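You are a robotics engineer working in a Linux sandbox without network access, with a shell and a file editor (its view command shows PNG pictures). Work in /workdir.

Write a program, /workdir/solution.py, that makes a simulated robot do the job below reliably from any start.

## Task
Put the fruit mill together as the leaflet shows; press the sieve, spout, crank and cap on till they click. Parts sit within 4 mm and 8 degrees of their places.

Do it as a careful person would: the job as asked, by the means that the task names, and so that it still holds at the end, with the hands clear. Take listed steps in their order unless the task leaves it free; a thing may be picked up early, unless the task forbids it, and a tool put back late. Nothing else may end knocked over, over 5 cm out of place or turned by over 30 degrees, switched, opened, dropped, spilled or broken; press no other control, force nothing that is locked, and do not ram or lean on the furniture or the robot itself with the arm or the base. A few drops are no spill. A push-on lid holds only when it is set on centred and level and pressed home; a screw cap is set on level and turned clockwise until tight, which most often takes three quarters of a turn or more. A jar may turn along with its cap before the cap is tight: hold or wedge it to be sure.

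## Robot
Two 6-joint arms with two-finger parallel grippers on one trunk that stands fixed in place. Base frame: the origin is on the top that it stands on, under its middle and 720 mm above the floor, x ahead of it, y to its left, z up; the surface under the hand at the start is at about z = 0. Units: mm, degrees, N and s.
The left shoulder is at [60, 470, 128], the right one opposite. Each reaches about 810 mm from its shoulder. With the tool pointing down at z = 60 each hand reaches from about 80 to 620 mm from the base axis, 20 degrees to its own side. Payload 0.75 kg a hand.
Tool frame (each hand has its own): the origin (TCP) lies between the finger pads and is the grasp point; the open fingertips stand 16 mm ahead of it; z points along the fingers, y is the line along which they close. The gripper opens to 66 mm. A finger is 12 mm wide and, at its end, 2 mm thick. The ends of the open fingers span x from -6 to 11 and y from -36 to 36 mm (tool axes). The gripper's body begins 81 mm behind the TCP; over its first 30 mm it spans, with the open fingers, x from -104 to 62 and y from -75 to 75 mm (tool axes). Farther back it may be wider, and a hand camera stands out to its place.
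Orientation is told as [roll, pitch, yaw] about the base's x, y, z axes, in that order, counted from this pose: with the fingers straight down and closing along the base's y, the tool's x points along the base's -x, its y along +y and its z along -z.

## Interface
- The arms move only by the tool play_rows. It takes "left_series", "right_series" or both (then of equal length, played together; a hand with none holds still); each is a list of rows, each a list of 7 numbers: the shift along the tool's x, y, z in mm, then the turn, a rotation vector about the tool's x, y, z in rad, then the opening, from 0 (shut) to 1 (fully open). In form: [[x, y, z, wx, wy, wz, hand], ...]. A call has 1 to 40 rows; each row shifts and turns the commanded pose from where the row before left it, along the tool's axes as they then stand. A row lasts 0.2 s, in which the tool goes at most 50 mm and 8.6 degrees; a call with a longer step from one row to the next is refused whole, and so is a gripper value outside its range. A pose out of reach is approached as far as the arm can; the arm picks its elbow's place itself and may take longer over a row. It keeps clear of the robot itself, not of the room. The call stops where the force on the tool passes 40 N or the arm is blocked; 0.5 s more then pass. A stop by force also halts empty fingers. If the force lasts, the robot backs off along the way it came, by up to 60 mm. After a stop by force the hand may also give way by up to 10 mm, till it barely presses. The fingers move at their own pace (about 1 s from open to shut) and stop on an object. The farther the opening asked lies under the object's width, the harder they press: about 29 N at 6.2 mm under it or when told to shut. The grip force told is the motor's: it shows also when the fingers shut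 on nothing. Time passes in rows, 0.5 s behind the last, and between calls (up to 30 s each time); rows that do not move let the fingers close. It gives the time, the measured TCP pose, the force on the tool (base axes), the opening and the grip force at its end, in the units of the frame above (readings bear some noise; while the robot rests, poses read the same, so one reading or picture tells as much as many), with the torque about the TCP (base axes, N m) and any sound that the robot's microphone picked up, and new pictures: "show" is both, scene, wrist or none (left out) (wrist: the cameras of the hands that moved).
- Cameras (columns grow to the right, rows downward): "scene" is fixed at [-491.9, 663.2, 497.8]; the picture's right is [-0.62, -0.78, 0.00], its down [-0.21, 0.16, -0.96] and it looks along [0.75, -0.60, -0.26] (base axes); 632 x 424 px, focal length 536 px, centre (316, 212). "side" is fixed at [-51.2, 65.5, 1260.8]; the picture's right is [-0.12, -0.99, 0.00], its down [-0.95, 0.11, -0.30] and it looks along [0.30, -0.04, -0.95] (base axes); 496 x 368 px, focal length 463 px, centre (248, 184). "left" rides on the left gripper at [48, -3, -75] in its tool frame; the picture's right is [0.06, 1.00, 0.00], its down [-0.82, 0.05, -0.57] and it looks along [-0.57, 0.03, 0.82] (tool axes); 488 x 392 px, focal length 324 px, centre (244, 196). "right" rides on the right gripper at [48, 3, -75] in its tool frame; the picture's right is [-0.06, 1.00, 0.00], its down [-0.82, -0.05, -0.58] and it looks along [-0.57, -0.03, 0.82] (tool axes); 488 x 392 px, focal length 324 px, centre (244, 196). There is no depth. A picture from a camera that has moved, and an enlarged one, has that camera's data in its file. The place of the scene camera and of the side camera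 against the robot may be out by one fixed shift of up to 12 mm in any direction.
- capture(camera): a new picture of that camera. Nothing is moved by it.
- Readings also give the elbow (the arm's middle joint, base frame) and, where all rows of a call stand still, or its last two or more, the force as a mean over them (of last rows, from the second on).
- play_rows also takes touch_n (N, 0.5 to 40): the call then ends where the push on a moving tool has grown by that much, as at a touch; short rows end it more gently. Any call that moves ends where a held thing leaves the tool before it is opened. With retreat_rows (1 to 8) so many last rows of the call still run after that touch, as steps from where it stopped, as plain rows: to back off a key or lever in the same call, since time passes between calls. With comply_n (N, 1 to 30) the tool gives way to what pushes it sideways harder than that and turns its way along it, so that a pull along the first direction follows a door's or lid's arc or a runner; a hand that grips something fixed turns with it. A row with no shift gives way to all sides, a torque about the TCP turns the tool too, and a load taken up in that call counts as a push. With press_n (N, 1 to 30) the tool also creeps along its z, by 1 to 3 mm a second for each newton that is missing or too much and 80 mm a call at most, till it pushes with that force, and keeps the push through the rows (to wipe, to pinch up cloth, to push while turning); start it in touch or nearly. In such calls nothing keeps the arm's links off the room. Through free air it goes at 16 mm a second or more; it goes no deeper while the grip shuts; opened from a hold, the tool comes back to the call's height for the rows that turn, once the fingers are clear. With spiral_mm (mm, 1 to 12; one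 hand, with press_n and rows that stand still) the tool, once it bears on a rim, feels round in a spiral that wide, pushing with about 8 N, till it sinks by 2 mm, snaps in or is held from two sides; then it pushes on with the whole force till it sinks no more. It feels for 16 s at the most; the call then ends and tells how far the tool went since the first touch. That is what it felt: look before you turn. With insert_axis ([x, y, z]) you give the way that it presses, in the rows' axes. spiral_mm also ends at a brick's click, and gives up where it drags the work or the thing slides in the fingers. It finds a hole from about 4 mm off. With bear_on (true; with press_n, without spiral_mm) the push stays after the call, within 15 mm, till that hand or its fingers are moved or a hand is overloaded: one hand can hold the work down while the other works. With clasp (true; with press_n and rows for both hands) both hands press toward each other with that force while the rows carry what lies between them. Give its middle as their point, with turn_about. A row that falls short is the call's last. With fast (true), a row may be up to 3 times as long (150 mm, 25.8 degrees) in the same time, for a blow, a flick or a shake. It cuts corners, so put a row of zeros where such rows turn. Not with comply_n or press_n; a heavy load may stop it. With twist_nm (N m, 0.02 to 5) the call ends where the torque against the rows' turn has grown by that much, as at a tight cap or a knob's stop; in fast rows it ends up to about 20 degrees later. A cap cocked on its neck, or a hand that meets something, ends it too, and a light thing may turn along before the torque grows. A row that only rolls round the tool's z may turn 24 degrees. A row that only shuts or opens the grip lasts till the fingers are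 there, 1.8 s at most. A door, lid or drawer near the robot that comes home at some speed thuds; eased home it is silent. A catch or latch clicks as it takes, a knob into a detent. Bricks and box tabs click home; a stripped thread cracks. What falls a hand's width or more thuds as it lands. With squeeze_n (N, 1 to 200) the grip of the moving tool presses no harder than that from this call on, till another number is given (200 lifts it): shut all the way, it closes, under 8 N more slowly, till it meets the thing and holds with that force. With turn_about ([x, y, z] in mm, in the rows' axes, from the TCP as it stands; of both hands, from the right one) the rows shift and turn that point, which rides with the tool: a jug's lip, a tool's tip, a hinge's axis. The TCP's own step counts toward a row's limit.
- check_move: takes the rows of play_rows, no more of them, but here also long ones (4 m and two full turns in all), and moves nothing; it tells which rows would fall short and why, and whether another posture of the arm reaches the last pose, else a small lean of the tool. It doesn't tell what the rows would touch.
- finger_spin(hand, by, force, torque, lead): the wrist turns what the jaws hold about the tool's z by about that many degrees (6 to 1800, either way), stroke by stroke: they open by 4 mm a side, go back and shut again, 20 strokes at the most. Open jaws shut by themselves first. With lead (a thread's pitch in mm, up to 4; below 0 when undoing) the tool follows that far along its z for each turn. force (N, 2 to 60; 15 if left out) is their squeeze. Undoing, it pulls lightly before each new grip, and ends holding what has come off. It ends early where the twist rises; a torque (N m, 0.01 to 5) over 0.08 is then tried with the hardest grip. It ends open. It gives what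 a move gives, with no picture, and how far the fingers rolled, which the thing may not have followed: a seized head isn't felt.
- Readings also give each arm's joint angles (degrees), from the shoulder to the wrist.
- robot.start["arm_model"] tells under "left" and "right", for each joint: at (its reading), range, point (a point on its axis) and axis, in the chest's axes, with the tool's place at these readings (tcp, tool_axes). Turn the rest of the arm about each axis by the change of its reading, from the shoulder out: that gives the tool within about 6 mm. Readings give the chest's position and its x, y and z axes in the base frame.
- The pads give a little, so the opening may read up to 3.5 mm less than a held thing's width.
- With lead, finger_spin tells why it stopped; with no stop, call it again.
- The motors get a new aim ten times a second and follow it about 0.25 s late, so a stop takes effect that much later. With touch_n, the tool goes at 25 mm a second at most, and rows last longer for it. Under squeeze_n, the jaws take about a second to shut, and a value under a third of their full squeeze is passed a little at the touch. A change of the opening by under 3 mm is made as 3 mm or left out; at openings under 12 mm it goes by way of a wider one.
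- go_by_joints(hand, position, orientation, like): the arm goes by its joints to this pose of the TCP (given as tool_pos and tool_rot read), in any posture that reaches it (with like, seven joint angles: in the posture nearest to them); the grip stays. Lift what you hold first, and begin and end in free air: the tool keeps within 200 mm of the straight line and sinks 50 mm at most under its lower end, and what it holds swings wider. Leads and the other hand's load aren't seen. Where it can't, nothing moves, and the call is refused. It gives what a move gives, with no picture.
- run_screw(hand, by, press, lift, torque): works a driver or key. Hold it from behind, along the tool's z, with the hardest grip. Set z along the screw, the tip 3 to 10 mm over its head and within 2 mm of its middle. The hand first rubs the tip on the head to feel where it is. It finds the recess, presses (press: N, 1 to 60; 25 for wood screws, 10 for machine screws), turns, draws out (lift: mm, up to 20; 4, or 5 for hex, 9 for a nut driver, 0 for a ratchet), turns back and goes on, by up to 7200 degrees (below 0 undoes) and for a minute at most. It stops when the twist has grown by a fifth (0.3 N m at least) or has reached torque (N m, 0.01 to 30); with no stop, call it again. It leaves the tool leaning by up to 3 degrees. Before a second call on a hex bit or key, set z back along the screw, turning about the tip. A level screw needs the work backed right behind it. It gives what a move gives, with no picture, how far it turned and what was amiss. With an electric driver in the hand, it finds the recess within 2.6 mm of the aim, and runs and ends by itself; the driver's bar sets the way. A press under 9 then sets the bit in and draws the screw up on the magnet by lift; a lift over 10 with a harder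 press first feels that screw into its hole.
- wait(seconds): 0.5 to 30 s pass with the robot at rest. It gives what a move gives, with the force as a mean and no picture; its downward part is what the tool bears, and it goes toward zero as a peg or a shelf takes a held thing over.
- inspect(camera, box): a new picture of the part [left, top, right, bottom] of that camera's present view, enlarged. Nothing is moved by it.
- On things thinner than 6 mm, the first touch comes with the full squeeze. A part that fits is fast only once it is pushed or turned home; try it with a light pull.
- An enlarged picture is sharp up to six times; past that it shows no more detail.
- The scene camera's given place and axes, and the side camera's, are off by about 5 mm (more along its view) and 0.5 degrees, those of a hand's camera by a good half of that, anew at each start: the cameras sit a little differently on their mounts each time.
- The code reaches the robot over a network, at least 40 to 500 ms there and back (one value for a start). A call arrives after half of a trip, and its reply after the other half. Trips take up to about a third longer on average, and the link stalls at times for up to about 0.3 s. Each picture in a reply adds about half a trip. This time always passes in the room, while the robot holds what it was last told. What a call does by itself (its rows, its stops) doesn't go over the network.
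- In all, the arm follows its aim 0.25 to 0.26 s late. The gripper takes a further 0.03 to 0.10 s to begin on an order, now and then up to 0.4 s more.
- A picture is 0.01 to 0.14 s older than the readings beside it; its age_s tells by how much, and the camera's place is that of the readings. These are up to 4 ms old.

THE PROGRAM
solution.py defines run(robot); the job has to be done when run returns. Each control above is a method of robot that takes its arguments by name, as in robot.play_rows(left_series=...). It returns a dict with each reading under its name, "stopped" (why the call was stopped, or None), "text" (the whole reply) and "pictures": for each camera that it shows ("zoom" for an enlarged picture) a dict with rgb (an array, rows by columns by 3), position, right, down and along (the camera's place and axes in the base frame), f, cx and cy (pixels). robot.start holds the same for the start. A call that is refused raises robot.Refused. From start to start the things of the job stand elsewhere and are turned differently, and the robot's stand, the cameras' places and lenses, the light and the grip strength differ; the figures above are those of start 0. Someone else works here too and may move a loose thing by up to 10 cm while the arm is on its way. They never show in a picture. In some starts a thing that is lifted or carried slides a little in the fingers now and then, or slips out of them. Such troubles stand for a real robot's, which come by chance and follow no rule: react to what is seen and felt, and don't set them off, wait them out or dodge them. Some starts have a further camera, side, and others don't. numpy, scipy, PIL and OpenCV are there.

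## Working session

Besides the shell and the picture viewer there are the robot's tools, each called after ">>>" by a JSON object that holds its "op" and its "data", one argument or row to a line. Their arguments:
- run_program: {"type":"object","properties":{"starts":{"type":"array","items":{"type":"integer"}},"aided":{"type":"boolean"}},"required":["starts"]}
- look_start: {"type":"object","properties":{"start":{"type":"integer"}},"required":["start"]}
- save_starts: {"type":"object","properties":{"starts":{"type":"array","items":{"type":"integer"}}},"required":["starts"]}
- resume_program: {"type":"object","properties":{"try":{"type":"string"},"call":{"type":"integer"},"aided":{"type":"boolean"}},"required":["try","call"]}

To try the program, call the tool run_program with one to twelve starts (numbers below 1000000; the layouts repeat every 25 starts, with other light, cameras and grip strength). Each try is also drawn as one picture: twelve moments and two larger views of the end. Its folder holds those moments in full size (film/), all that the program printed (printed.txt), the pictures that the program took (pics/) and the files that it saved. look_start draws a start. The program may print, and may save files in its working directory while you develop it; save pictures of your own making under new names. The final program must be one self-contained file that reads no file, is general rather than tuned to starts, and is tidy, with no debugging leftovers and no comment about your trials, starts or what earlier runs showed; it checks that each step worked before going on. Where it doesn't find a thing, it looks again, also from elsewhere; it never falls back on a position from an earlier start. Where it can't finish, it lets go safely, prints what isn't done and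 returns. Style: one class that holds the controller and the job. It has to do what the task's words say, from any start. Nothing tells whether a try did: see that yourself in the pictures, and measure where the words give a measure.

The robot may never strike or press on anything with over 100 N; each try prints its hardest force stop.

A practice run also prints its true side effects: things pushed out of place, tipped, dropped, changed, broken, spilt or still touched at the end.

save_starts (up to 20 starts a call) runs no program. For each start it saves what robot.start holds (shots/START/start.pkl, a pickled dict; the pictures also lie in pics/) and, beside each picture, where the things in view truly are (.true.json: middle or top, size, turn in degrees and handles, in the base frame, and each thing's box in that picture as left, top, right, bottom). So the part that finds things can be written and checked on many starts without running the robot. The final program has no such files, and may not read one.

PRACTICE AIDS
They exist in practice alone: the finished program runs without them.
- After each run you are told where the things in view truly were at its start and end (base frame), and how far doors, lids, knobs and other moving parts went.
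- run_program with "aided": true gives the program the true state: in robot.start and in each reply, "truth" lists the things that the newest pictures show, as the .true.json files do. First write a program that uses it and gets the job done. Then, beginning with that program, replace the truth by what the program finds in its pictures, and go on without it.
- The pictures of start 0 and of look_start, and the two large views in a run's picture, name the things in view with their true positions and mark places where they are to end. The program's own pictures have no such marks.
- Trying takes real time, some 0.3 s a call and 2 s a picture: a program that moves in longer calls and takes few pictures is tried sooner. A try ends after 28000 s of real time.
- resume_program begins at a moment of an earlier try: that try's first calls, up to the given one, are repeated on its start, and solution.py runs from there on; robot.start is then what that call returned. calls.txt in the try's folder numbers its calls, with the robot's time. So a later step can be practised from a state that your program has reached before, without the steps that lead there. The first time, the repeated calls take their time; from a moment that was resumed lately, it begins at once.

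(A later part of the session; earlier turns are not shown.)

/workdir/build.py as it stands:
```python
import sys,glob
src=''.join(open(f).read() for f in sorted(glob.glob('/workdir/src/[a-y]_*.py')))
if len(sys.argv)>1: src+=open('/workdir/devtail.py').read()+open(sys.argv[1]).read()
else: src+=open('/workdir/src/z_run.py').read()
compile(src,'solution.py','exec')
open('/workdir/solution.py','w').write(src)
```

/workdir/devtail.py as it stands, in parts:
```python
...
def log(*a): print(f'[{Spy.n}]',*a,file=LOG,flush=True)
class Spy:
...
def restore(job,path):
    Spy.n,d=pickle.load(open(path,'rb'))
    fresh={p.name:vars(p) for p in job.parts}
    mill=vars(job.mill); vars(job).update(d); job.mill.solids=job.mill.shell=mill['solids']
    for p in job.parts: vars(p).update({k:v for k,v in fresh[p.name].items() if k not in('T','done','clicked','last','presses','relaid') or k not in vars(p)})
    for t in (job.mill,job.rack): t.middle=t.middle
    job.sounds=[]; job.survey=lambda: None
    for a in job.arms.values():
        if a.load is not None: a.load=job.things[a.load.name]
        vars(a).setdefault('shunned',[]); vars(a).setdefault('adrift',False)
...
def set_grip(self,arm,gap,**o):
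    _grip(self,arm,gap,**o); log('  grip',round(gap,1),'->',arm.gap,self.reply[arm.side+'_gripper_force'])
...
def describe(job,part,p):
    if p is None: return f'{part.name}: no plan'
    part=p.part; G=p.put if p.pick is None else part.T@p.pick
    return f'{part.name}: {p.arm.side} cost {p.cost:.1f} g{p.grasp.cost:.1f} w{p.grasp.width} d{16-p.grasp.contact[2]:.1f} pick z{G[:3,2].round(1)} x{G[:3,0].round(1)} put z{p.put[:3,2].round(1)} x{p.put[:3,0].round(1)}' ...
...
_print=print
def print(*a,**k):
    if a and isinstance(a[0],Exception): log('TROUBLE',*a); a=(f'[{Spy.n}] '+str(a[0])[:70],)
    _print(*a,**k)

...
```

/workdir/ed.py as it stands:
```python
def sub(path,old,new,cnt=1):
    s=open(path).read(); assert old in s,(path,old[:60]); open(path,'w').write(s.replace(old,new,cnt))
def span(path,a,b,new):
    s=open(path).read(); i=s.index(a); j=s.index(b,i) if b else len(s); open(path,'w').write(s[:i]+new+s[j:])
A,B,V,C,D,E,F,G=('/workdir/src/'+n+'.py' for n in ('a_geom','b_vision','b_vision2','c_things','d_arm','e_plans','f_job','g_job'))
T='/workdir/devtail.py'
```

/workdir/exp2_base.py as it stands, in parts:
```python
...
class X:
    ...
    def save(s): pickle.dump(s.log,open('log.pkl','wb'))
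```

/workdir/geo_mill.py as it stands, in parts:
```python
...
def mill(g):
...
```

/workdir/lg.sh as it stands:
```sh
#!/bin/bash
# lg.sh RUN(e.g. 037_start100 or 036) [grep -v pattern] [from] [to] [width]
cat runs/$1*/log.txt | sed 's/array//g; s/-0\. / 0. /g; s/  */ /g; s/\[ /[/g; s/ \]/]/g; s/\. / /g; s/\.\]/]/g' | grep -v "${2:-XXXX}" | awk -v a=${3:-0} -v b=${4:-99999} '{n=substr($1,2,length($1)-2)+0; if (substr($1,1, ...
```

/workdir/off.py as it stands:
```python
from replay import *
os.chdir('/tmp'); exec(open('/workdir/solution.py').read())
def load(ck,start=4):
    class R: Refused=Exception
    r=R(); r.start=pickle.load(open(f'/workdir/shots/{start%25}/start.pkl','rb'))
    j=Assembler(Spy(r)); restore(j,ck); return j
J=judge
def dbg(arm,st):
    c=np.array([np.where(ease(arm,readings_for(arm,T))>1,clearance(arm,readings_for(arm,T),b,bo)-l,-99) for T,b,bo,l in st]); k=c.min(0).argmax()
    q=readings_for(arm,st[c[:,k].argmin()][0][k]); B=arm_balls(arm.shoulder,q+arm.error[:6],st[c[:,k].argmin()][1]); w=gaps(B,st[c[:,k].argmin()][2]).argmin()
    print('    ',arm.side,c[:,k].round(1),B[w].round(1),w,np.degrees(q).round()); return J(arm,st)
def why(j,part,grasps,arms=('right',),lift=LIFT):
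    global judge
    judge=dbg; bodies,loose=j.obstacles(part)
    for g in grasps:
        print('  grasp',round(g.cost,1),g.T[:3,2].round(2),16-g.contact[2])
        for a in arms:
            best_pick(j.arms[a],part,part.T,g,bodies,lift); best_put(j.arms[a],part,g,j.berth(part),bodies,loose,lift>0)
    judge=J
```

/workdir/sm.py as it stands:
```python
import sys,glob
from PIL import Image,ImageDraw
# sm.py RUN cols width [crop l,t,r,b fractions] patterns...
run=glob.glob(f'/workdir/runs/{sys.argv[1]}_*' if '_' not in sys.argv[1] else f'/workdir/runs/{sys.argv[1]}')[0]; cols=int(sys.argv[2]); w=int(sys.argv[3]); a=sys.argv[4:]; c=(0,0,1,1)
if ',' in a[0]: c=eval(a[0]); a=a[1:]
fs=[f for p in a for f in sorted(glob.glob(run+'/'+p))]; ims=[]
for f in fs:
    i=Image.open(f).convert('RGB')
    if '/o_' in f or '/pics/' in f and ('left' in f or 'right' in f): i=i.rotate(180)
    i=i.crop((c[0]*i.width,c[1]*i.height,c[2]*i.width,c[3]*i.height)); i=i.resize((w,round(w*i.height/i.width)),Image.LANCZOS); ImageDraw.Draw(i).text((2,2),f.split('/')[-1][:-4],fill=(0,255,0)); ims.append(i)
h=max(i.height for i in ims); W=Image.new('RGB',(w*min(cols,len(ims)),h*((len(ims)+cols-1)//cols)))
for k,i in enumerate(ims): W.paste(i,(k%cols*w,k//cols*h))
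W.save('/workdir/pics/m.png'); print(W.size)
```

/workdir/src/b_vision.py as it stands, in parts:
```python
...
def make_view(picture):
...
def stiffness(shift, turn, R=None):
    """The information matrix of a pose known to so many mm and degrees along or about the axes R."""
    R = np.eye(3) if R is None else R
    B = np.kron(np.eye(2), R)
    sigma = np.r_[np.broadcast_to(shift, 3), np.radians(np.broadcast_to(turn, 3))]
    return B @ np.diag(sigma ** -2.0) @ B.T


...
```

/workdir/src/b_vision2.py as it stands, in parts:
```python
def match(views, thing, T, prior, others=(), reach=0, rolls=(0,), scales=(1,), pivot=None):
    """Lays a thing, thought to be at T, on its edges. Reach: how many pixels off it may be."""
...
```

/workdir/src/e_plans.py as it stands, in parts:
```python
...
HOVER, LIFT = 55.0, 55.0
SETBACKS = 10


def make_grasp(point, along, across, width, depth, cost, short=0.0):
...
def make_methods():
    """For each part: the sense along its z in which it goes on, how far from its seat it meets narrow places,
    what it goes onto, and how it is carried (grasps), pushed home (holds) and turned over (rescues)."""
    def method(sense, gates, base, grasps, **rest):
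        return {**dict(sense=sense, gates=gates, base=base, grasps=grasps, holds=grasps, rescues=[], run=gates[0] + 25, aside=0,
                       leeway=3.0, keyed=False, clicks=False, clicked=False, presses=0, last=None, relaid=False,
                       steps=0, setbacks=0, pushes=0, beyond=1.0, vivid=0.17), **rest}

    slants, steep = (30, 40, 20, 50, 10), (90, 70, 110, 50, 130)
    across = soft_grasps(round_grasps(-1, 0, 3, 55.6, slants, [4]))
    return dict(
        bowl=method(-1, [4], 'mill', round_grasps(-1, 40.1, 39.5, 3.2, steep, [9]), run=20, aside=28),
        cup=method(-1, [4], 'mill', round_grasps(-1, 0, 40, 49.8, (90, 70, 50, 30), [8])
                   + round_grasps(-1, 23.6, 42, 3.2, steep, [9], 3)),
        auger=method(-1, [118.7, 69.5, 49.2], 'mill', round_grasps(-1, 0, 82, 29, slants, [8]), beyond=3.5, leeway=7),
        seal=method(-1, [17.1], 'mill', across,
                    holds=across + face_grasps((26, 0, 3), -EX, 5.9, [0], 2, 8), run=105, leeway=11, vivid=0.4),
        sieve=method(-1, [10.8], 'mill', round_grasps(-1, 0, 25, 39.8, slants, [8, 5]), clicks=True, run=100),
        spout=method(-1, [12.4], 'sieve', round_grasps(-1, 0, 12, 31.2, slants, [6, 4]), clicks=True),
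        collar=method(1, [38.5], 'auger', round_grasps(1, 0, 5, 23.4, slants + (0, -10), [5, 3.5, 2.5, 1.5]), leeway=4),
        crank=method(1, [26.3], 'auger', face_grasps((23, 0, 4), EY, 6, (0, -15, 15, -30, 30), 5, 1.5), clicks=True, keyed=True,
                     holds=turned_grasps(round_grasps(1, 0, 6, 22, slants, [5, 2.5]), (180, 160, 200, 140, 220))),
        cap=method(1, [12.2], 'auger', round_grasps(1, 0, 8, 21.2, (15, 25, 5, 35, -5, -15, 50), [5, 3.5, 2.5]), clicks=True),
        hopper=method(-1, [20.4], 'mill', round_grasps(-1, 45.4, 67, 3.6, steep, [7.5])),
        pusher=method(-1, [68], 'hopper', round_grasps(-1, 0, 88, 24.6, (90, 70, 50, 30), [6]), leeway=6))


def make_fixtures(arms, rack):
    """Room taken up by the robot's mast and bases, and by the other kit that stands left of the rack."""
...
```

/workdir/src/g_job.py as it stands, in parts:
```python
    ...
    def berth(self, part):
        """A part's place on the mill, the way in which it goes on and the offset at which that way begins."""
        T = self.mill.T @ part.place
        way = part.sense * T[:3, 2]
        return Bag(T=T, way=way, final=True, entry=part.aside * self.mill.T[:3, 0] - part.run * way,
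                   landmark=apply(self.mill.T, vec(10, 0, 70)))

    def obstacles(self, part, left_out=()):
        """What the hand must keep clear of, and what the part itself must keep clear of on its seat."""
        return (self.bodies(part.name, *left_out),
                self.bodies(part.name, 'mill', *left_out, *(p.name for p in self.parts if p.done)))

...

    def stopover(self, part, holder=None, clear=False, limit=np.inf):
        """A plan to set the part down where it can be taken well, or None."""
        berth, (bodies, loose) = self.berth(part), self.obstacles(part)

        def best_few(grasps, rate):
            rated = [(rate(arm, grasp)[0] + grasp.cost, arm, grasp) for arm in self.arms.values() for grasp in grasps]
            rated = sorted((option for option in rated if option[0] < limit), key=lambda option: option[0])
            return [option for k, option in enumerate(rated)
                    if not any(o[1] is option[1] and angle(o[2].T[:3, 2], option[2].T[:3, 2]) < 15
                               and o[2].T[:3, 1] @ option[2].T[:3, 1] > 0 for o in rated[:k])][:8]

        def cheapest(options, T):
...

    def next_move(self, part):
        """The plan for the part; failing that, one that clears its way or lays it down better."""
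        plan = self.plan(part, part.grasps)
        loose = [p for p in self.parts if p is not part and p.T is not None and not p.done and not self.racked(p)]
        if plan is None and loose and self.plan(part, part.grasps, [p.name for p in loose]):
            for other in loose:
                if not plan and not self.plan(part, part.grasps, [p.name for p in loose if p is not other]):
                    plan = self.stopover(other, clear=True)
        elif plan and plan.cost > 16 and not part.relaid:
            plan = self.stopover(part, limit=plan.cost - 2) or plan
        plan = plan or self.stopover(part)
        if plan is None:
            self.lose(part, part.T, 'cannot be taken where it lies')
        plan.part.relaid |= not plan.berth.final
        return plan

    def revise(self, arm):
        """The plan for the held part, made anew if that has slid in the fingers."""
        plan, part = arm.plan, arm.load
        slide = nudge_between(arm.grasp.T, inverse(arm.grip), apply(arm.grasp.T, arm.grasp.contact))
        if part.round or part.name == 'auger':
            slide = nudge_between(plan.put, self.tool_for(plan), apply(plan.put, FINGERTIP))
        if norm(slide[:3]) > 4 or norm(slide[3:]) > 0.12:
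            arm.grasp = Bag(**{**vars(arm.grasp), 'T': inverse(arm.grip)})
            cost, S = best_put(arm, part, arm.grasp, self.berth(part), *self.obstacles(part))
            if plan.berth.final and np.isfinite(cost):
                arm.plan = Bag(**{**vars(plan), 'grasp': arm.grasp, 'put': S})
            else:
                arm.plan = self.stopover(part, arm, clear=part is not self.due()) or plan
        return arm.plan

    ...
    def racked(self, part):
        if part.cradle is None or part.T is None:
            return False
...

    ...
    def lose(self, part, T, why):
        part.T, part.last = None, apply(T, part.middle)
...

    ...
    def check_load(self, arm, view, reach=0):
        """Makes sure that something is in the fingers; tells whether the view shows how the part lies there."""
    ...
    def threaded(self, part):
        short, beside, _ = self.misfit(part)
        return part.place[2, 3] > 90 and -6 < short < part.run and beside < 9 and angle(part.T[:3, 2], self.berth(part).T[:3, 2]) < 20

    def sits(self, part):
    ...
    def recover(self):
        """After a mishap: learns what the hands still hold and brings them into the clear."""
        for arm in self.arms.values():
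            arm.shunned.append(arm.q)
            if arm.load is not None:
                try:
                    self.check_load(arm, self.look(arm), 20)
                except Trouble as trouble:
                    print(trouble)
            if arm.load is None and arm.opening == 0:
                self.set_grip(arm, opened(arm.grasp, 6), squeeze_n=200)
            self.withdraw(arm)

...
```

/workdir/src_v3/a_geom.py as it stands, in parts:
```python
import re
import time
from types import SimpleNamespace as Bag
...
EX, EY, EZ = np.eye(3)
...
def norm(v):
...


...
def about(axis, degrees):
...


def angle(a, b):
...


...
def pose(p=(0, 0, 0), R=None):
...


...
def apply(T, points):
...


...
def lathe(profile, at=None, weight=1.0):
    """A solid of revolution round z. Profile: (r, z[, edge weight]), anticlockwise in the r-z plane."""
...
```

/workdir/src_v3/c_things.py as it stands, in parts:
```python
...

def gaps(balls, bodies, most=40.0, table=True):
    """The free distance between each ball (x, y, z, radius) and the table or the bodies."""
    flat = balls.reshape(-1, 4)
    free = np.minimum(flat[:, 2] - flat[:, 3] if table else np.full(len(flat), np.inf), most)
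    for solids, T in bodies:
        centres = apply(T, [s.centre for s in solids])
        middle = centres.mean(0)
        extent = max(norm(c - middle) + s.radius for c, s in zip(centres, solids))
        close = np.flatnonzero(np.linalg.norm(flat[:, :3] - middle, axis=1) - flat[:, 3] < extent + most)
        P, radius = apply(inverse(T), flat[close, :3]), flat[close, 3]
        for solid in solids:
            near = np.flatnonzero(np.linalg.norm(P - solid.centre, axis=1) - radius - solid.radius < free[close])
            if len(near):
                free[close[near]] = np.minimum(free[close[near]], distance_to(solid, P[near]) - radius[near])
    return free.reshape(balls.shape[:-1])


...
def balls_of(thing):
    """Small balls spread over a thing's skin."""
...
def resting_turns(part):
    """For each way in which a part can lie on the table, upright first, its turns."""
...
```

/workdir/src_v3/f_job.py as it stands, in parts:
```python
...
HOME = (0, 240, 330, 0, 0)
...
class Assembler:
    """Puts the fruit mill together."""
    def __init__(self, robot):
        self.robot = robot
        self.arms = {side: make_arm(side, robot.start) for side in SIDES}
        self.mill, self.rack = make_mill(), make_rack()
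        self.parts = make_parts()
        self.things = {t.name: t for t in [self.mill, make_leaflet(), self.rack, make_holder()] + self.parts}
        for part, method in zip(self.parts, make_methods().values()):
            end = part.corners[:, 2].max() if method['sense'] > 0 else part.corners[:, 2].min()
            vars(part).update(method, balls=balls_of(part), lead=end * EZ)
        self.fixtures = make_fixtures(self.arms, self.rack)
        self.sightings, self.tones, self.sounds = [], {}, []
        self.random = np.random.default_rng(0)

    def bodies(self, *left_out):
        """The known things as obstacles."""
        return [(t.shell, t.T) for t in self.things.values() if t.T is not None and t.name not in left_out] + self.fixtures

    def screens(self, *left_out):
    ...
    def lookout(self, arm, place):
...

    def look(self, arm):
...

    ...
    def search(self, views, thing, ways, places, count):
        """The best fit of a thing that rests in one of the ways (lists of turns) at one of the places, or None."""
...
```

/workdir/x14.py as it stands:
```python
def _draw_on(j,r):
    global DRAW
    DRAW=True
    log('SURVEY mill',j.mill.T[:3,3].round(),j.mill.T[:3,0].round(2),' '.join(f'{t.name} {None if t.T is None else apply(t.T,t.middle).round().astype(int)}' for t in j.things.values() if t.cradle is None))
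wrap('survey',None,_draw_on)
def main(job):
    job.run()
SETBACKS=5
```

View /workdir/pics/m.png

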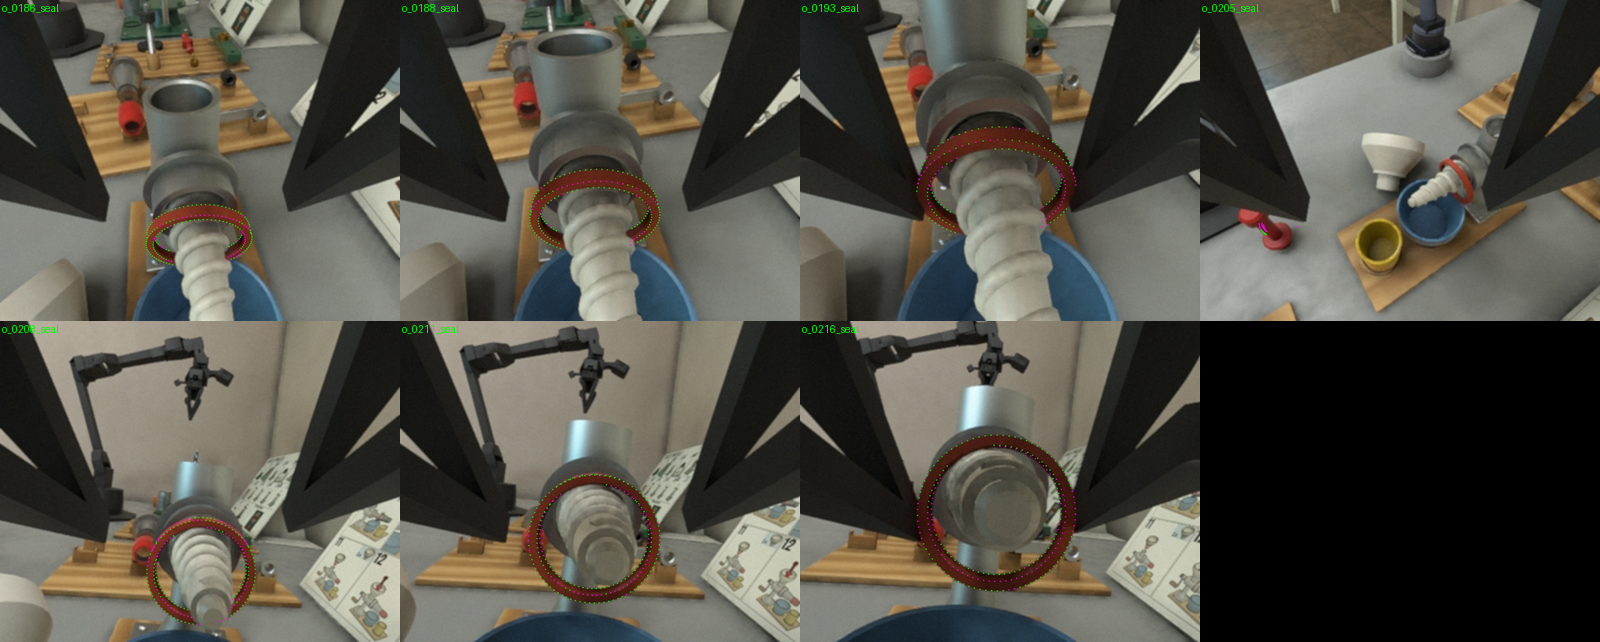

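```bash
cd /workdir; python3 - <<'E'
from ed import *
sub(G,'''        return part.place[2, 3] > 90 and -6 < short < part.run and beside < 9 and angle(part.T[:3, 2], self.berth(part).T[:3, 2]) < 20
''','''        return (part.place[2, 3] > 90 and -6 < short < part.run and beside < part.play
                and angle(part.T[:3, 2], self.berth(part).T[:3, 2]) < 25)
''')
sub(E,"beyond=1.0, vivid=0.17)","beyond=1.0, vivid=0.17, play=12)")
sub(E,"leeway=11, vivid=0.4)","leeway=11, vivid=0.4, play=22)")
sub(G,'''                try:
                    self.check_load(arm, self.look(arm), 20)
''','''                self.set_grip(arm, 0)
                try:
                    self.check_load(arm, self.look(arm), 20)
''')
E
./lg.sh 039_start106 'match mill\|match loaded\|match rack\|tint' 40 100 170 | cut -c1-200 | grep -v "^\[4[0-9]\] match"; ls runs/039_start106/film | head -20; grep -n "^8[0-9]\|^9[0-3]" runs/039_start106/calls.txt | cut -c1-60
```

```text
[40] checkpoint survey
[40] SURVEY mill [308 -126 0] [-0.01 -1 0] mill [307 -203 76] leaflet [547 -135 136] rack [280 90 16] holder [375 -442 12] bowl [402 -308 24] cup [52 -230 24] hopper [161
[40] bowl: right cost 1.3 g0.0 w3.2 d9.0 pick z[0 0 -1] x[1 -0.2 0] put z[0 0 -1] x[0 -1 0]
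[41] grip 21.2 -> 21.6 0.0
[46] approach 1.9/1.5 0.9/0.9
[49] approach 1.3/0.3 0.5/-0.4
[50] grip 0 -> 3.6 32.5
[51] match bowl 0.17 98 [-0.7 0.4 1.8] [-0.4 3.1 0.3]
[51] match bowl 0.19 104 [-1.9 -0.8 1.6] [0.5 1 0.5]
[51] match bowl 0.14 111 [1 -0.7 -2.4] [1.6 1.4 -0.1]
[51] match bowl 0.14 113 [-2.9 0.9 -0.1] [-0.6 -3.8 1]
[51] match bowl 0.1 147 [-2.9 0.9 0.9] [0.7 4 0.8]
[51] match bowl 0.14 111 [-2.3 0.3 0.4] [1.5 3.9 0.3]
[51] match bowl 0.08 82 [0.1 0.4 -0.1] [-0.4 -0.2 -0.3]
[51] match bowl 0.14 119 [-1.8 0.2 0.9] [-0.5 -5.9 0.4]
[51] match bowl 0.1 30 [-0.5 0.4 0.5] [-0.1 -0.6 0]
[51] match bowl 0.1 120 [-3.6 0.5 2.2] [-0.1 -5.8 1.1]
[53] match bowl 0.27 104 [-1.1 0.4 1.3] [-0.4 1.1 0.4]
[53] PUT bowl final
[55] match bowl 0.32 104 [0 0.2 0.3] [1.1 0.3 0]
[55] to go 22.3
[57] approach 2.6/-3.0 0.8/0.6
[58] match bowl 0.31 106 [0 0.1 0.3] [0.5 -0.2 0]
[58] to go 15.3
[62] approach 1.2/1.7 0.6/1.3 1.2/-0.0 0.6/0.7
[64] match bowl 0.23 106 [-0.2 0.2 -0.8] [3.8 -0.1 0]
[64] to go 3.5
[66] approach 0.8/0.7 0.4/0.2
[68] match bowl 0.23 103 [0.2 -0.4 -0.8] [-0.4 0.6 -0.2]
[68] to go 2.7
[68] engaged 4 at [0 0 2.7] rot [-0.3 0 0] aim [3.9 -3.2 -11.3] F [-1 -1 12] gap 3.0
[69] seated at [3.3 1.4 3.1] rot [0.5 -3.4 0.1] aim [3 -1.2 -9.8] F [0 0 12] gap 3.0
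[70] grip 10.2 -> 9.9 0.1
[72] grip 66.0 -> 65.7 0.1
[73] match bowl 0.56 213 [-1.7 -0.3 -0.7] [-0.3 0.3 0]
[73] SITS bowl True [0.6 1.3 0.3] False
[73] checkpoint bowl
[73] cup: right cost 12.9 g13.0 w49.8 d8.0 pick z[-0.6 0.1 -0.8] x[0.8 -0.1 -0.6] put z[-0.3 0.6 -0.8] x[0.4 -0.7 -0.6] STATION [170 -140 0] z[0 0 1]
[74] grip 66.0 -> 65.7 0.0
[76] match cup 0.63 168 [9.9 0.1 0.8] [0 0.5 0]
[77] approach 0.5/0.3
[78] match cup 0.49 108 [0.3 -0.2 0] [-0.1 0 0]
[81] approach 1.3/0.3 1.0/0.4 0.3/0.7
[82] grip 0 -> 49.2 33.4
[83] match cup 0.0 0 [0 0 0] [0 0 0]
[83] match cup 0.0 0 [0 0 0] [0 0 0]
[83] match cup 0.0 0 [0 0 0] [0 0 0]
[83] match cup 0.0 0 [0 0 0] [0 0 0]
[83] match cup 0.0 0 [0 0 0] [0 0 0]
[83] match cup 0.0 0 [0 0 0] [0 0 0]
[83] match cup 0.0 0 [0 0 -0] [0 0 0]
[83] match cup 0.0 0 [0 0 0] [0 0 0]
[83] match cup 0.0 0 [0 0 0] [0 0 0]
[83] match cup 0.0 0 [0 0 -0] [0 0 0]
[85] match cup 0.39 195 [0.9 -0.3 0.2] [-0.6 -0.9 0]
[85] PUT cup [170 -140 0]
[87] match cup 0.35 195 [-0.1 0.2 0] [0.1 -0.2 0]
[88] approach 0.9/0.4
[90] grip 56.8 -> 57.3 0.2
[92] grip 66.0 -> 66.0 0.0
[93] match cup 0.37 191 [0.7 3.2 0.2] [-0.1 -0.2 0]
[93] cup: right cost 4.4 g0.0 w49.8 d8.0 pick z[0 0 -1] x[-0.9 0.3 0] put z[0 0 -1] x[0 -1 0]
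[94] grip 66.0 -> 66.0 0.1
[96] match cup 0.54 204 [-3 -0.8 0.2] [0.2 0.1 0]
[97] approach 0.7/0.4
[98] match cup 0.46 214 [0 -0.1 0] [0 0.2 0]
[99] approach 0.3/0.0
[100] grip 0 -> 48.6 33.0
00_0s.png
01_28s.png
02_54s.png
03_107s.png
04_139s.png
05_178s.png
06_212s.png
07_271s.png
08_339s.png
09_429s.png
10_506s.png
11_605s.png
80:80 229.8 s play_rows
81:81 232.8 s play_rows
82:82 235.3 s play_rows
83:83 235.7 s capture
84:84 239.4 s play_rows
85:85 239.8 s capture
86:86 243.6 s play_rows
87:87 244.0 s capture
88:88 248.8 s play_rows
89:89 251.3 s play_rows
90:90 253.7 s play_rows
91:91 257.0 s play_rows
92:92 259.4 s play_rows
93:93 259.8 s capture
```

```bash
cd /workdir; python3 sm.py 039_start106 4 400 'pics/075_*.png' 'pics/082_*.png' 'pics/084_*.png' 'pics/086_*.png' 'pics/092_*.png' 'film/06*' 'film/07*'; ./lg.sh 039_start106 XXX 40 40 400 | grep SURVEY
```

```text
(1200, 321)
[40] SURVEY mill [308 -126 0] [-0.01 -1 0] mill [307 -203 76] leaflet [547 -135 136] rack [280 90 16] holder [375 -442 12] bowl [402 -308 24] cup [52 -230 24] hopper [161 -266 36] pusher [216 -386 49]
```

View /workdir/pics/m.png

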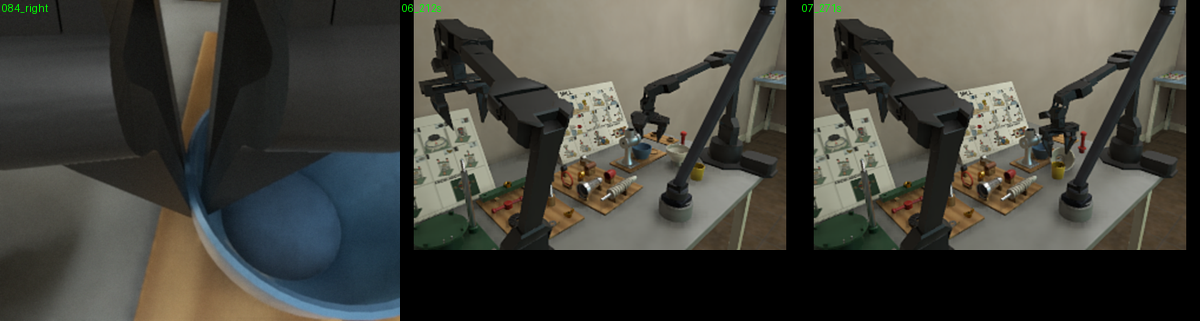

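```bash
cd /workdir; cat > raw.py <<'E'
import sys,glob,pickle
from PIL import Image,ImageDraw
# raw.py RUN cols width from to  (raw hand pictures by call number)
run=glob.glob(f'/workdir/runs/{sys.argv[1]}*')[0]; cols,w,a,b=map(int,sys.argv[2:6])
rec=pickle.load(open(run+'/rec.pkl','rb')); caps=[x[0] for x in rec if x[1]=='capture']
fs=sorted((f for f in glob.glob(run+'/pics/*.png') if not f.split('/')[-1].startswith('000')),key=lambda f:int(f.split('/')[-1].split('_')[0]))[-len(caps):]
ims=[]
for n,f in zip(caps,fs):
    if a<=n<=b:
        i=Image.open(f).convert('RGB'); i=i.rotate(180) if 'scene' not in f and 'side' not in f else i
        i=i.resize((w,round(w*i.height/i.width)),Image.LANCZOS); ImageDraw.Draw(i).text((2,2),str(n),fill=(0,255,0)); ims.append(i)
h=max(i.height for i in ims); W=Image.new('RGB',(w*min(cols,len(ims)),h*((len(ims)+cols-1)//cols)))
for k,i in enumerate(ims): W.paste(i,(k%cols*w,k//cols*h))
W.save('/workdir/pics/m.png'); print(W.size)
E
python3 raw.py 039_start106 4 380 76 98
```

```text
(1520, 610)
```

View /workdir/pics/m.png

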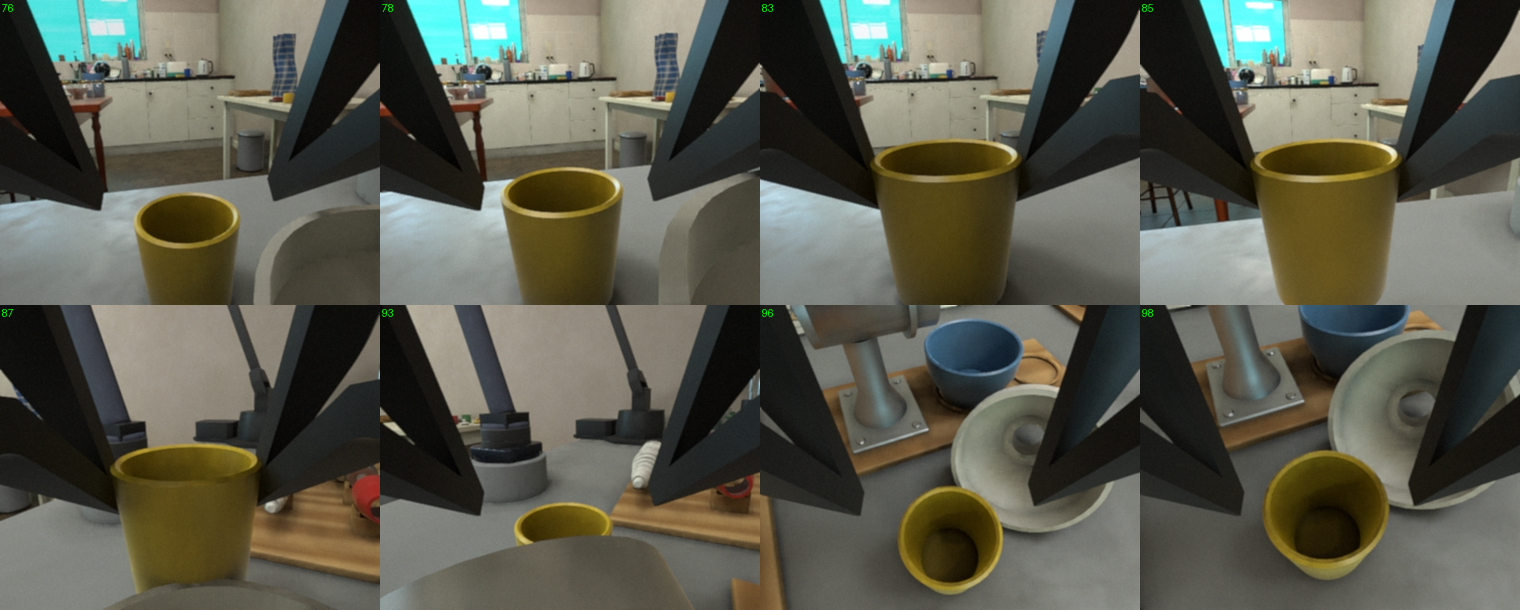

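```bash
cd /workdir; grep -l "stopover\|next_move" t*.py; cat t33.py | head -60; python3 -c "
import pickle; L=pickle.load(open('layouts.pkl','rb')); print(type(L),len(L)); k=list(L)[0]; print(k,L[k] if not isinstance(L[k],dict) else list(L[k].items())[:2])"; nproc
```

```text
t30.py
exec(open('/workdir/off.py').read())
for t in ('bowl','cup','auger'):
    n,d=pickle.load(open(f'/workdir/runs/038_start100/ck_{t}.pkl','rb')); a=d['arms']['right']; M=chain(a.shoulder,a.q)[0]
    print(t,np.degrees(a.q).round(1),np.degrees(joints_for(a.shoulder,a.aim)-a.q).round(1),(inverse(M)@a.aim)[:3,3].round(1),(a.aim-M)[:3,3].round(1),np.degrees(rotvec(a.aim[:3,:3]@M[:3,:3].T)).round(1))
<class 'dict'> 25
0 [('pulp bowl', {'name': 'pulp bowl', 'centre': [463.0, -277.0, 24.0], 'size': [84.0, 82.0, 48.0], 'yaw': 107.0, 'tilt': 0, 'foot_top_z': [0.0, 48.0]}), ('peel cup', {'name': 'peel cup', 'centre': [222.0, -488.0, 26.0], 'size': [52.0, 51.0, 52.0], 'yaw': -63.0, 'tilt': 0, 'foot_top_z': [0.0, 52.0]})]
2
```

```bash
cd /workdir; python3 - <<'E'
import pickle
L=pickle.load(open('layouts.pkl','rb'))
for n,t in L[8]: 
    if n in('hopper','pusher','mill base','fruit mill','drying rack','hopper holder','leaflet','auger') or 'mill' in n: print(n,t)
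print([n for n,t in L[8]])
E
grep -l "layouts.pkl" t*.py; cat $(grep -l "layouts.pkl" t*.py | sort -V | tail -1) | head -70
```

```text
t22.py
t24.py
from replay import *
os.chdir('/tmp'); exec(open('/workdir/solution.py').read())
L=pickle.load(open('/workdir/layouts.pkl','rb'))
for run in sys.argv[1:]:
    R=Replay(run); j=Assembler(Spy(R)); tr=L[int(R.run.split('start')[-1])%25]; out=[]
    f0=j.find
    def find(views,thing,places):
        t=time.time(); f=f0(views,thing,places); c=tr.get(NAMES[thing.name])
        e=f and c and apply(f.T,thing.middle)-c['centre']
        out.append(f'{thing.name[:4]} '+(f'{f.score:.2f}/{f.colour:.2f}'+(f' T{angle(f.T[:3,2],EZ):.0f}' if angle(f.T[:3,2],EZ)>5 else '')+('' if e is None else f' e{norm(e[:2]):.0f}') if f else 'NONE')+(f' {time.time()-t:.0f}s' if time.time()-t>5 else '')); return f
    j.find=find
    try: j.survey()
    except Exception as e: out.append(repr(e))
    print(R.run[14:],j.mill.T[:2,3].round(),round(np.degrees(np.arctan2(j.mill.T[1,0],j.mill.T[0,0]))),[sum(s.side==x for s in j.sightings) for x in SIDES],'; '.join(out))Traceback (most recent call last):
  File "<stdin>", line 3, in <module>
ValueError: too many values to unpack (expected 2)
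```

```bash
cd /workdir; python3 - <<'E'
import pickle
L=pickle.load(open('layouts.pkl','rb'))
print(list(L[8]))
for k in range(25):
    d=L[k]; print(k,' '.join(f"{n.split()[-1][:4]}{[int(x) for x in d[n]['centre']]}{int(d[n]['yaw'])}"+(f"T{d[n]['tilt']}" if d[n].get('tilt') else '') for n in ('mill base','drying rack','hopper holder','pulp bowl','peel cup','hopper','pusher') if n in d).replace(', ',','))
print(L[8]['hopper'], L[15]['pusher'], L[8]['auger'])
E
cat replay.py | head -40
```

```text
['pulp bowl', 'peel cup', 'auger', 'mill seal', 'brass collar', 'hopper', 'pusher', 'cone sieve', 'peel spout', 'crank', 'crank cap', 'drying rack', 'leaflet', 'hopper holder']
0 bowl[463,-277,24]107 cup[222,-488,26]-63 hopp[584,-547,37]-8 push[186,-245,49]77
1 bowl[266,-413,24]37 cup[225,-215,26]86 hopp[431,-201,37]151 push[176,-283,49]-174
2 hold[425,-505,11]-90 bowl[239,-186,24]175 cup[260,-396,26]-135 hopp[524,-532,37]33 push[181,-358,49]-162
3 rack[344,25,17]-88 hold[416,-501,11]-114 bowl[134,-261,24]-14 cup[249,-198,26]95 hopp[414,-481,45]-53 push[457,-374,49]165
4 hold[425,-505,11]-90 bowl[256,-447,24]40 cup[472,-373,26]-40 hopp[206,-304,37]-111 push[490,-277,49]127
5 hold[425,-555,11]-90 bowl[233,-454,24]82 cup[217,-299,26]-94 hopp[440,-417,37]164 push[117,-349,49]148
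6 hold[375,-455,11]-90 bowl[406,-321,24]169 cup[59,-235,26]-69 hopp[167,-273,37]12 push[218,-395,49]-164
7 rack[228,77,17]-83 hold[375,-455,11]-90 bowl[220,-389,24]98 cup[7,-245,26]-74 hopp[387,-207,37]-109 push[192,-218,49]-18
8 rack[243,71,17]-87 hold[375,-455,11]-90 bowl[161,-105,24]173 cup[365,-363,26]-72 hopp[403,-251,31]80T61 push[186,-303,49]49
9 hold[425,-505,11]-90 bowl[234,-467,24]5 cup[230,-308,26]-66 hopp[475,-291,31]-50T62 push[451,-434,49]101
10 rack[354,46,17]-88 hold[425,-455,11]-90 bowl[206,-398,24]50 cup[196,-149,26]138 hopp[395,-381,34]-55T55 push[430,-236,49]-6
11 rack[294,83,17]-91 hold[375,-455,11]-90 bowl[404,-349,24]-93 cup[404,-210,26]50 hopp[211,-405,37]-123 push[169,-240,49]148
12 rack[221,66,17]-88 bowl[393,-213,24]-27 cup[186,-151,26]-83 hopp[450,-463,31]-143T61 push[15,-269,49]-125
13 rack[305,75,17]-94 bowl[127,-192,24]-80 cup[210,-341,26]-30 hopp[396,-346,37]89 push[438,-116,49]-65
14 bowl[414,-315,24]94 cup[213,-438,26]21 hopp[219,-347,31]-62T62 push[543,-403,49]23
15 rack[364,101,17]-90 bowl[113,-228,24]-69 cup[168,-103,26]-48 hopp[305,-310,45]135 push[487,-203,16]101T94
16 bowl[226,-429,24]-86 cup[201,-155,26]80 hopp[404,-344,45]170 push[124,-306,49]-179
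17 rack[259,79,17]-88 hold[375,-455,11]-90 bowl[130,-162,24]-88 cup[429,-174,26]-80 hopp[139,-325,37]135 push[430,-365,49]-12
18 bowl[152,-276,24]-126 cup[270,-323,26]46 hopp[230,-578,37]61 push[346,-449,57]131
19 hold[428,-514,11]-87 bowl[228,-455,24]174 cup[212,-168,26]162 hopp[451,-407,31]-131T62 push[341,-265,57]-13
20 rack[300,74,17]-100 hold[375,-455,11]-90 bowl[159,-222,24]-130 cup[397,-213,26]11 hopp[493,-452,37]124 push[136,-322,49]-18
21 bowl[222,-405,24]-24 cup[219,-216,26]-94 hopp[576,-560,31]168T61 push[453,-381,49]-145
22 hold[337,-537,11]-80 bowl[222,-335,24]18 cup[218,-223,26]132 hopp[413,-517,45]48 push[470,-374,49]23
23 hold[375,-555,11]-90 bowl[394,-444,24]-105 cup[157,-269,26]115 hopp[569,-552,37]-71 push[231,-368,49]16
24 bowl[404,-281,24]39 cup[75,-322,26]120 hopp[316,-436,45]-136 push[187,-171,49]-169
{'name': 'hopper', 'centre': [403.0, -251.0, 31.0], 'size': [92.0, 92.0, 74.0], 'yaw': 80.0, 'tilt': 61, 'foot_top_z': [-41.0, 103.0]} {'name': 'pusher', 'centre': [487.0, -203.0, 16.0], 'size': [35.0, 35.0, 98.0], 'yaw': 101.0, 'tilt': 94, 'foot_top_z': [-11.0, 43.0]} {'name': 'auger', 'centre': [116.0, 66.0, 40.0], 'size': [32.0, 32.0, 188.0], 'yaw': -93.0, 'tilt': 90, 'foot_top_z': [24.0, 56.0]}
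import pickle,sys,os,json,glob,numpy as np
from PIL import Image
sys.path.insert(0,'/workdir')
def pic(png):
    p=json.load(open(png[:-4]+'.json')); p['rgb']=np.array(Image.open(png).convert('RGB')); return p
class Replay:
    class Refused(Exception): pass
    def __init__(s,run):
        s.run=glob.glob(f'/workdir/runs/{run}_*' if '_' not in run else f'/workdir/runs/{run}')[0]
        s.rec=pickle.load(open(s.run+'/rec.pkl','rb')); s.k=0
        n=sum(r[1]=='capture' for r in s.rec); s.pics=sorted(glob.glob(s.run+'/pics/*.png'),key=lambda f:int(f.split('/')[-1].split('_')[0]))[-n:]
        s.pic_of=dict(zip([r[0] for r in s.rec if r[1]=='capture'],s.pics))
        n=int(s.run.split('start')[-1])
        f=s.run+'/start.pkl'
        s.start=pickle.load(open(f if os.path.exists(f) else f'/workdir/shots/{n}/start.pkl','rb'))
    def __getattr__(s,name):
        def f(**kw):
            n,k,a,r=s.rec[s.k]; s.k+=1
            assert k==name,('diverged',n,k,name)
            r=dict(r)
            if k=='capture': r['pictures']={a['camera']:pic(s.pic_of[n])}
            return r
        return f
```

```bash
cd /workdir; python3 - <<'E'
from ed import *
sub(C,'''def gaps(balls, bodies, most=40.0, table=True):''','''def swollen(solid, by):
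    """A solid with its hollows filled, grown on all sides."""
    if solid.kind == 'hull':
        return Bag(**{**vars(solid), 'planes': solid.planes - (0, 0, 0, by), 'radius': solid.radius + 1.8 * by})
    turns = np.radians(np.arange(0, 360, 30))
    rz = (solid.rz[:, None] + by * np.c_[np.cos(turns), np.sin(turns)]).reshape(-1, 2)
    rz = np.vstack([rz[rz[:, 0] > 0], rz * (0, 1)])
    rz = rz[ConvexHull(rz).vertices]
    return lathe(np.roll(rz, -np.lexsort(rz.T[::-1])[0], axis=0), solid.at, weight=0)


def gaps(balls, bodies, most=40.0, table=True):''')
sub(F,'''        """The known things as obstacles."""
        return [(t.shell, t.T) for t in self.things.values() if t.T is not None and t.name not in left_out] + self.fixtures
''','''        """The known things as obstacles; those that stand loose are given a wide berth."""
        return [(t.guards[self.margin] if self.loose(t) else t.shell, t.T) for t in self.things.values()
                if t.T is not None and t.name not in left_out] + self.fixtures

    def loose(self, thing):
        return thing.place is not None and thing.T is not None and not (thing.done or self.racked(thing) or self.threaded(thing))
''')
sub(F,'''            vars(part).update(method, balls=balls_of(part), lead=end * EZ)
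''','''            vars(part).update(method, balls=balls_of(part), lead=end * EZ,
                              guards={by: [swollen(solid, by) for solid in part.shell] for by in MARGINS})
''')
sub(F,"        self.sightings, self.tones, self.sounds = [], {}, []\n","        self.sightings, self.tones, self.sounds, self.margin = [], {}, [], MARGINS[0]\n")
sub(E,"SETBACKS = 10\n","SETBACKS = 10\nMARGINS = (14, 7, 1)\n")
span(G,"    def next_move(self, part):","    def revise(",'''    def next_move(self, part):
        """The plan for the part, with as wide a margin round loose things as there is room for."""
        for self.margin in MARGINS:
            if plan := self.best_move(part):
                plan.part.relaid |= not plan.berth.final
                return plan
        self.lose(part, part.T, 'cannot be taken where it lies')

    def best_move(self, part):
        """The plan that puts the part on; failing that, one that clears its way or lays it down better."""
        plan = self.plan(part, part.grasps)
        if plan and plan.cost > 16 and not part.relaid:
            plan = self.stopover(part, limit=plan.cost - 2) or plan
        loose = [p for p in self.parts if p is not part and self.loose(p)]
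        if plan is None and not (loose and self.plan(part, part.grasps, [p.name for p in loose])):
            plan = self.stopover(part)
        ends = [apply(T, part.middle) for T in (part.T, self.berth(part).T)]
        near = {p.name: min(norm(apply(p.T, p.middle) - end) for end in ends) - p.radius for p in loose}
        loose = sorted((p for p in loose if near[p.name] < 170), key=lambda p: near[p.name])
        for count in (1, 2):
            for group in itertools.combinations(loose, count):
                names = [p.name for p in group]
                if not plan and (self.plan(part, part.grasps, names) or self.stopover(part, left_out=names)):
                    plan = next(filter(None, (self.stopover(p, clear=True) for p in group)), None)
        return plan

''')
sub(G,'''    def stopover(self, part, holder=None, clear=False, limit=np.inf):
        """A plan to set the part down where it can be taken well, or None."""
        berth, (bodies, loose) = self.berth(part), self.obstacles(part)
''','''    def stopover(self, part, holder=None, clear=False, limit=np.inf, left_out=()):
        """A plan to set the part down where it can be taken well, or None."""
        berth, (bodies, loose) = self.berth(part), self.obstacles(part, left_out)
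''')
sub(A,"import re\n","import itertools\nimport re\n")
sub(T,"job.sounds=[];","job.sounds=[]; job.margin=MARGINS[0];")
E
python3 build.py x14.py
cat > p1.py <<'E'
exec(open('/workdir/off.py').read())
L=pickle.load(open('/workdir/layouts.pkl','rb'))
NM=dict(bowl='pulp bowl',cup='peel cup',auger='auger',seal='mill seal',collar='brass collar',hopper='hopper',pusher='pusher',sieve='cone sieve',spout='peel spout',crank='crank',cap='crank cap')
def truejob(k):
    class R: Refused=Exception
    r=R(); r.start=pickle.load(open(f'/workdir/shots/{k}/start.pkl','rb')); j=Assembler(Spy(r)); d=L[k]
    lf=np.array(d['leaflet']['centre']); 
    my=min((-128,-178,-228),key=lambda y:abs(y-25-lf[1])); mx=305 if lf[0]<600 else 355
    if 'hopper holder' in d and k not in(3,22): mx=d['hopper holder']['centre'][0]-70
    j.mill.T=pose((mx,my,0),about(EZ,-90))
    j.things['leaflet'].T=pose((lf[0]-0,lf[1],0),about(EZ,d['leaflet']['yaw']+90))
    if 'hopper holder' in d: h=d['hopper holder']; j.things['holder'].T=pose((*h['centre'][:2],0),about(EZ,h['yaw']))
    ps=[p for p in j.parts if p.cradle is not None and NM[p.name] in d and p.name!='crank']
    a=np.array([apply(p.cradle,p.middle)[:2] for p in ps]); b=np.array([d[NM[p.name]]['centre'][:2] for p in ps])
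    a0,b0=a-a.mean(0),b-b.mean(0); R_=about(EZ,np.degrees(np.arctan2((a0[:,0]*b0[:,1]-a0[:,1]*b0[:,0]).sum(),(a0*b0).sum())))
    j.rack.T=pose(np.r_[b.mean(0)-R_[:2,:2]@a.mean(0),0],R_)
    for p in j.parts:
        if p.cradle is not None: p.T=j.rack.T@p.cradle; continue
        t=d[NM[p.name]]; R_=np.eye(3)
        if t['tilt']>5: R_=about(EZ,TILTDIR.get((k,p.name),t['yaw']))@resting_turns(p)[1][0]
        c=np.array(t['centre']); z0=0 if t['tilt']>5 else round(c[2]-p.middle[2])
        p.T=pose(np.r_[(c-R_@p.middle)[:2],z0-(p.corners@R_[2]).min()],R_)
    j.fixtures=make_fixtures(j.arms,j.rack)
    for a in j.arms.values(): a.q=j.lookout(a,HOME)
    return j
TILTDIR={}
def simulate(j,only=None,verbose=False):
    out=[]
    for part in j.parts:
        for n in range(5):
            if only and part.name not in only: part.T=j.berth(part).T; part.done=True; break
            t=time.time()
            try: p=j.next_move(part)
            except Trouble: out.append(f'{part.name}:NONE'); part.T=j.berth(part).T; part.done=True; break
            if verbose: _print(describe(j,part,p),j.margin)
            s=f"{p.part.name[:3]}{'L' if p.arm.side=='left' else ''}{p.cost:.0f}"+(f'm{j.margin}' if j.margin<MARGINS[0] else '')+('' if p.berth.final else f'>{p.berth.T[0,3]:.0f},{p.berth.T[1,3]:.0f}')+(f'({time.time()-t:.0f}s)' if time.time()-t>6 else '')
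            if p.cost>9 or not p.berth.final or j.margin<MARGINS[0] or part.name in('hopper','pusher'): out.append(s)
            p.part.T=p.berth.T
            if p.berth.final: part.done=True; break
    return ' '.join(out)
if __name__=='__main__' and len(sys.argv)>1:
    for k in eval(sys.argv[1]):
        j=truejob(k); _print(k,j.mill.T[:2,3],simulate(j,sys.argv[2:] or None),flush=True)
E
export OMP_NUM_THREADS=1; (timeout 560 python3 p1.py "range(0,25,2)" > /tmp/a.out 2>&1 &  timeout 560 python3 p1.py "range(1,25,2)" > /tmp/b.out 2>&1; wait); cat /tmp/a.out /tmp/b.out | sort -n
```

```text
                ~^^^^^^^^^^^
                ~^^^^^^^^^^^
    j=truejob(k); _print(k,j.mill.T[:2,3],simulate(j,sys.argv[2:] or None),flush=True)
    j=truejob(k); _print(k,j.mill.T[:2,3],simulate(j,sys.argv[2:] or None),flush=True)
    lf=np.array(d['leaflet']['centre']);
    lf=np.array(d['leaflet']['centre']);
  File "/workdir/p1.py", line 43, in <module>
  File "/workdir/p1.py", line 43, in <module>
  File "/workdir/p1.py", line 7, in truejob
  File "/workdir/p1.py", line 7, in truejob
KeyError: 'leaflet'
KeyError: 'leaflet'
Traceback (most recent call last):
Traceback (most recent call last):
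```

```bash
cd /workdir; python3 - <<'E'
import pickle,glob,re
L=pickle.load(open('layouts.pkl','rb'))
print(' '.join(f"{k}:{[int(x) for x in L[k]['leaflet']['centre'][:2]]}{L[k]['leaflet']['yaw']:.0f}" for k in range(25) if 'leaflet' in L[k]))
for f in sorted(glob.glob('runs/*/log.txt')):
    m=re.search(r'SURVEY mill \[(.*?)\].*leaflet \[(.*?)\]',open(f).read())
    if m: print(f[5:-8],m.group(1).split(),m.group(2).split(),end='; ')
E
```

```text
3:[620, -196]-88 8:[557, -168]-91 12:[568, -169]-90 18:[589, -305]-88
037_start100 ['352.', '-179.', '0.'] ['619', '-190', '132']; 037_start101 ['359.', '-128.', '0.'] ['594', '-141', '133']; 037_start102 ['357.', '-174.', '0.'] ['602', '-185', '135']; 037_start103 ['350.', '-181.', '0.'] ['600', '-213', '133']; 038_start100 ['352.', '-179.', '0.'] ['621', '-223', '129']; 038_start101 ['359.', '-128.', '0.'] ['595', '-140', '131']; 038_start102 ['357.', '-173.', '0.'] ['602', '-185', '135']; 038_start103 ['350.', '-181.', '0.'] ['603', '-207', '131']; 039_start100 ['352.', '-179.', '0.'] ['619', '-191', '132']; 039_start103 ['350.', '-181.', '0.'] ['604', '-204', '129']; 039_start105 ['354.', '-229.', '0.'] ['609', '-253', '135']; 039_start106 ['308.', '-126.', '0.'] ['547', '-135', '136']; 
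```

```bash
cd /workdir; python3 - <<'E'
from ed import *
span('p1.py',"    lf=np.array(d['leaflet']","    if 'hopper holder' in d: h=","""    vs=[make_view(r.start['pictures'][c]) for c in ('scene','side') if c in r.start['pictures']]
    j.mill.T=max((pose((x,y,0),about(EZ,-90)) for x in (305,355,405) for y in (-78,-128,-178,-228,-278)),key=lambda T:sum(match([v],j.mill,T,stiffness(8,1),(),8).score for v in vs))
    j.things['leaflet'].T=pose(j.mill.T[:3,3]+(262,-25,0))
""")
E
export OMP_NUM_THREADS=1; (timeout 560 python3 p1.py "range(0,25,2)" > /tmp/a.out 2>&1 &  timeout 560 python3 p1.py "range(1,25,2)" > /tmp/b.out 2>&1; wait); cat /tmp/a.out /tmp/b.out | sort -n
```

```text
0 [ 355. -178.] colL10 cap13 hop1 pus1
1 [ 355. -128.] hop4>390,-520 capL11 hop1 pus5
2 [ 355. -178.] colL10 cap13 hop1 pus1
3 [ 355. -178.] colL10 capL15 hop1 pus1
4 [ 355. -178.] colL10 cap15 hop1 pus1
5 [ 355. -228.] col11>250,-214 cap12 hop1 pus5
6 [ 305. -128.] cra10 capL10 hop1 pus1
7 [ 305. -128.] hop4>550,-460 cup13 capL10 hop1 pus1
8 [ 305. -128.] capL10 hop8 pus1
9 [ 355. -178.] colL10 capL15 hop8 pus1
10 [ 355. -128.] cra9 capL11 hop4 pus5
11 [ 305. -128.] cra10 capL10 hop1 pus1
12 [ 305. -128.] capL10 hop4 pus9
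13 [ 305. -128.] cra10 capL10 hop1 pus1
14 [ 305. -128.] cra10 capL10 hop4 pus1
15 [ 355. -128.] hop4>330,-520 sea14 cra14 capL11 hop1 pusher:NONE
16 [ 355. -178.] hop4>330,-580 colL10 cap14 hop1 pus1
17 [ 305. -128.] capL10 hop1 pus1
18 [ 355. -278.] pus4>550,-600 col13 hop1 pus1
19 [ 355. -178.] pus4>170,-300 colL10 cap14 hop4 pus1
20 [ 305. -128.] capL10 hop1 pus1
21 [ 355. -178.] colL10 capL15 hop8 pus1
22 [ 355. -228.] col10>250,-214 hop1 pus1
23 [ 305. -228.] col9 hop1 pus1
24 [ 305. -128.] aug4m7 cra10 capL10 hop1 pus1
```

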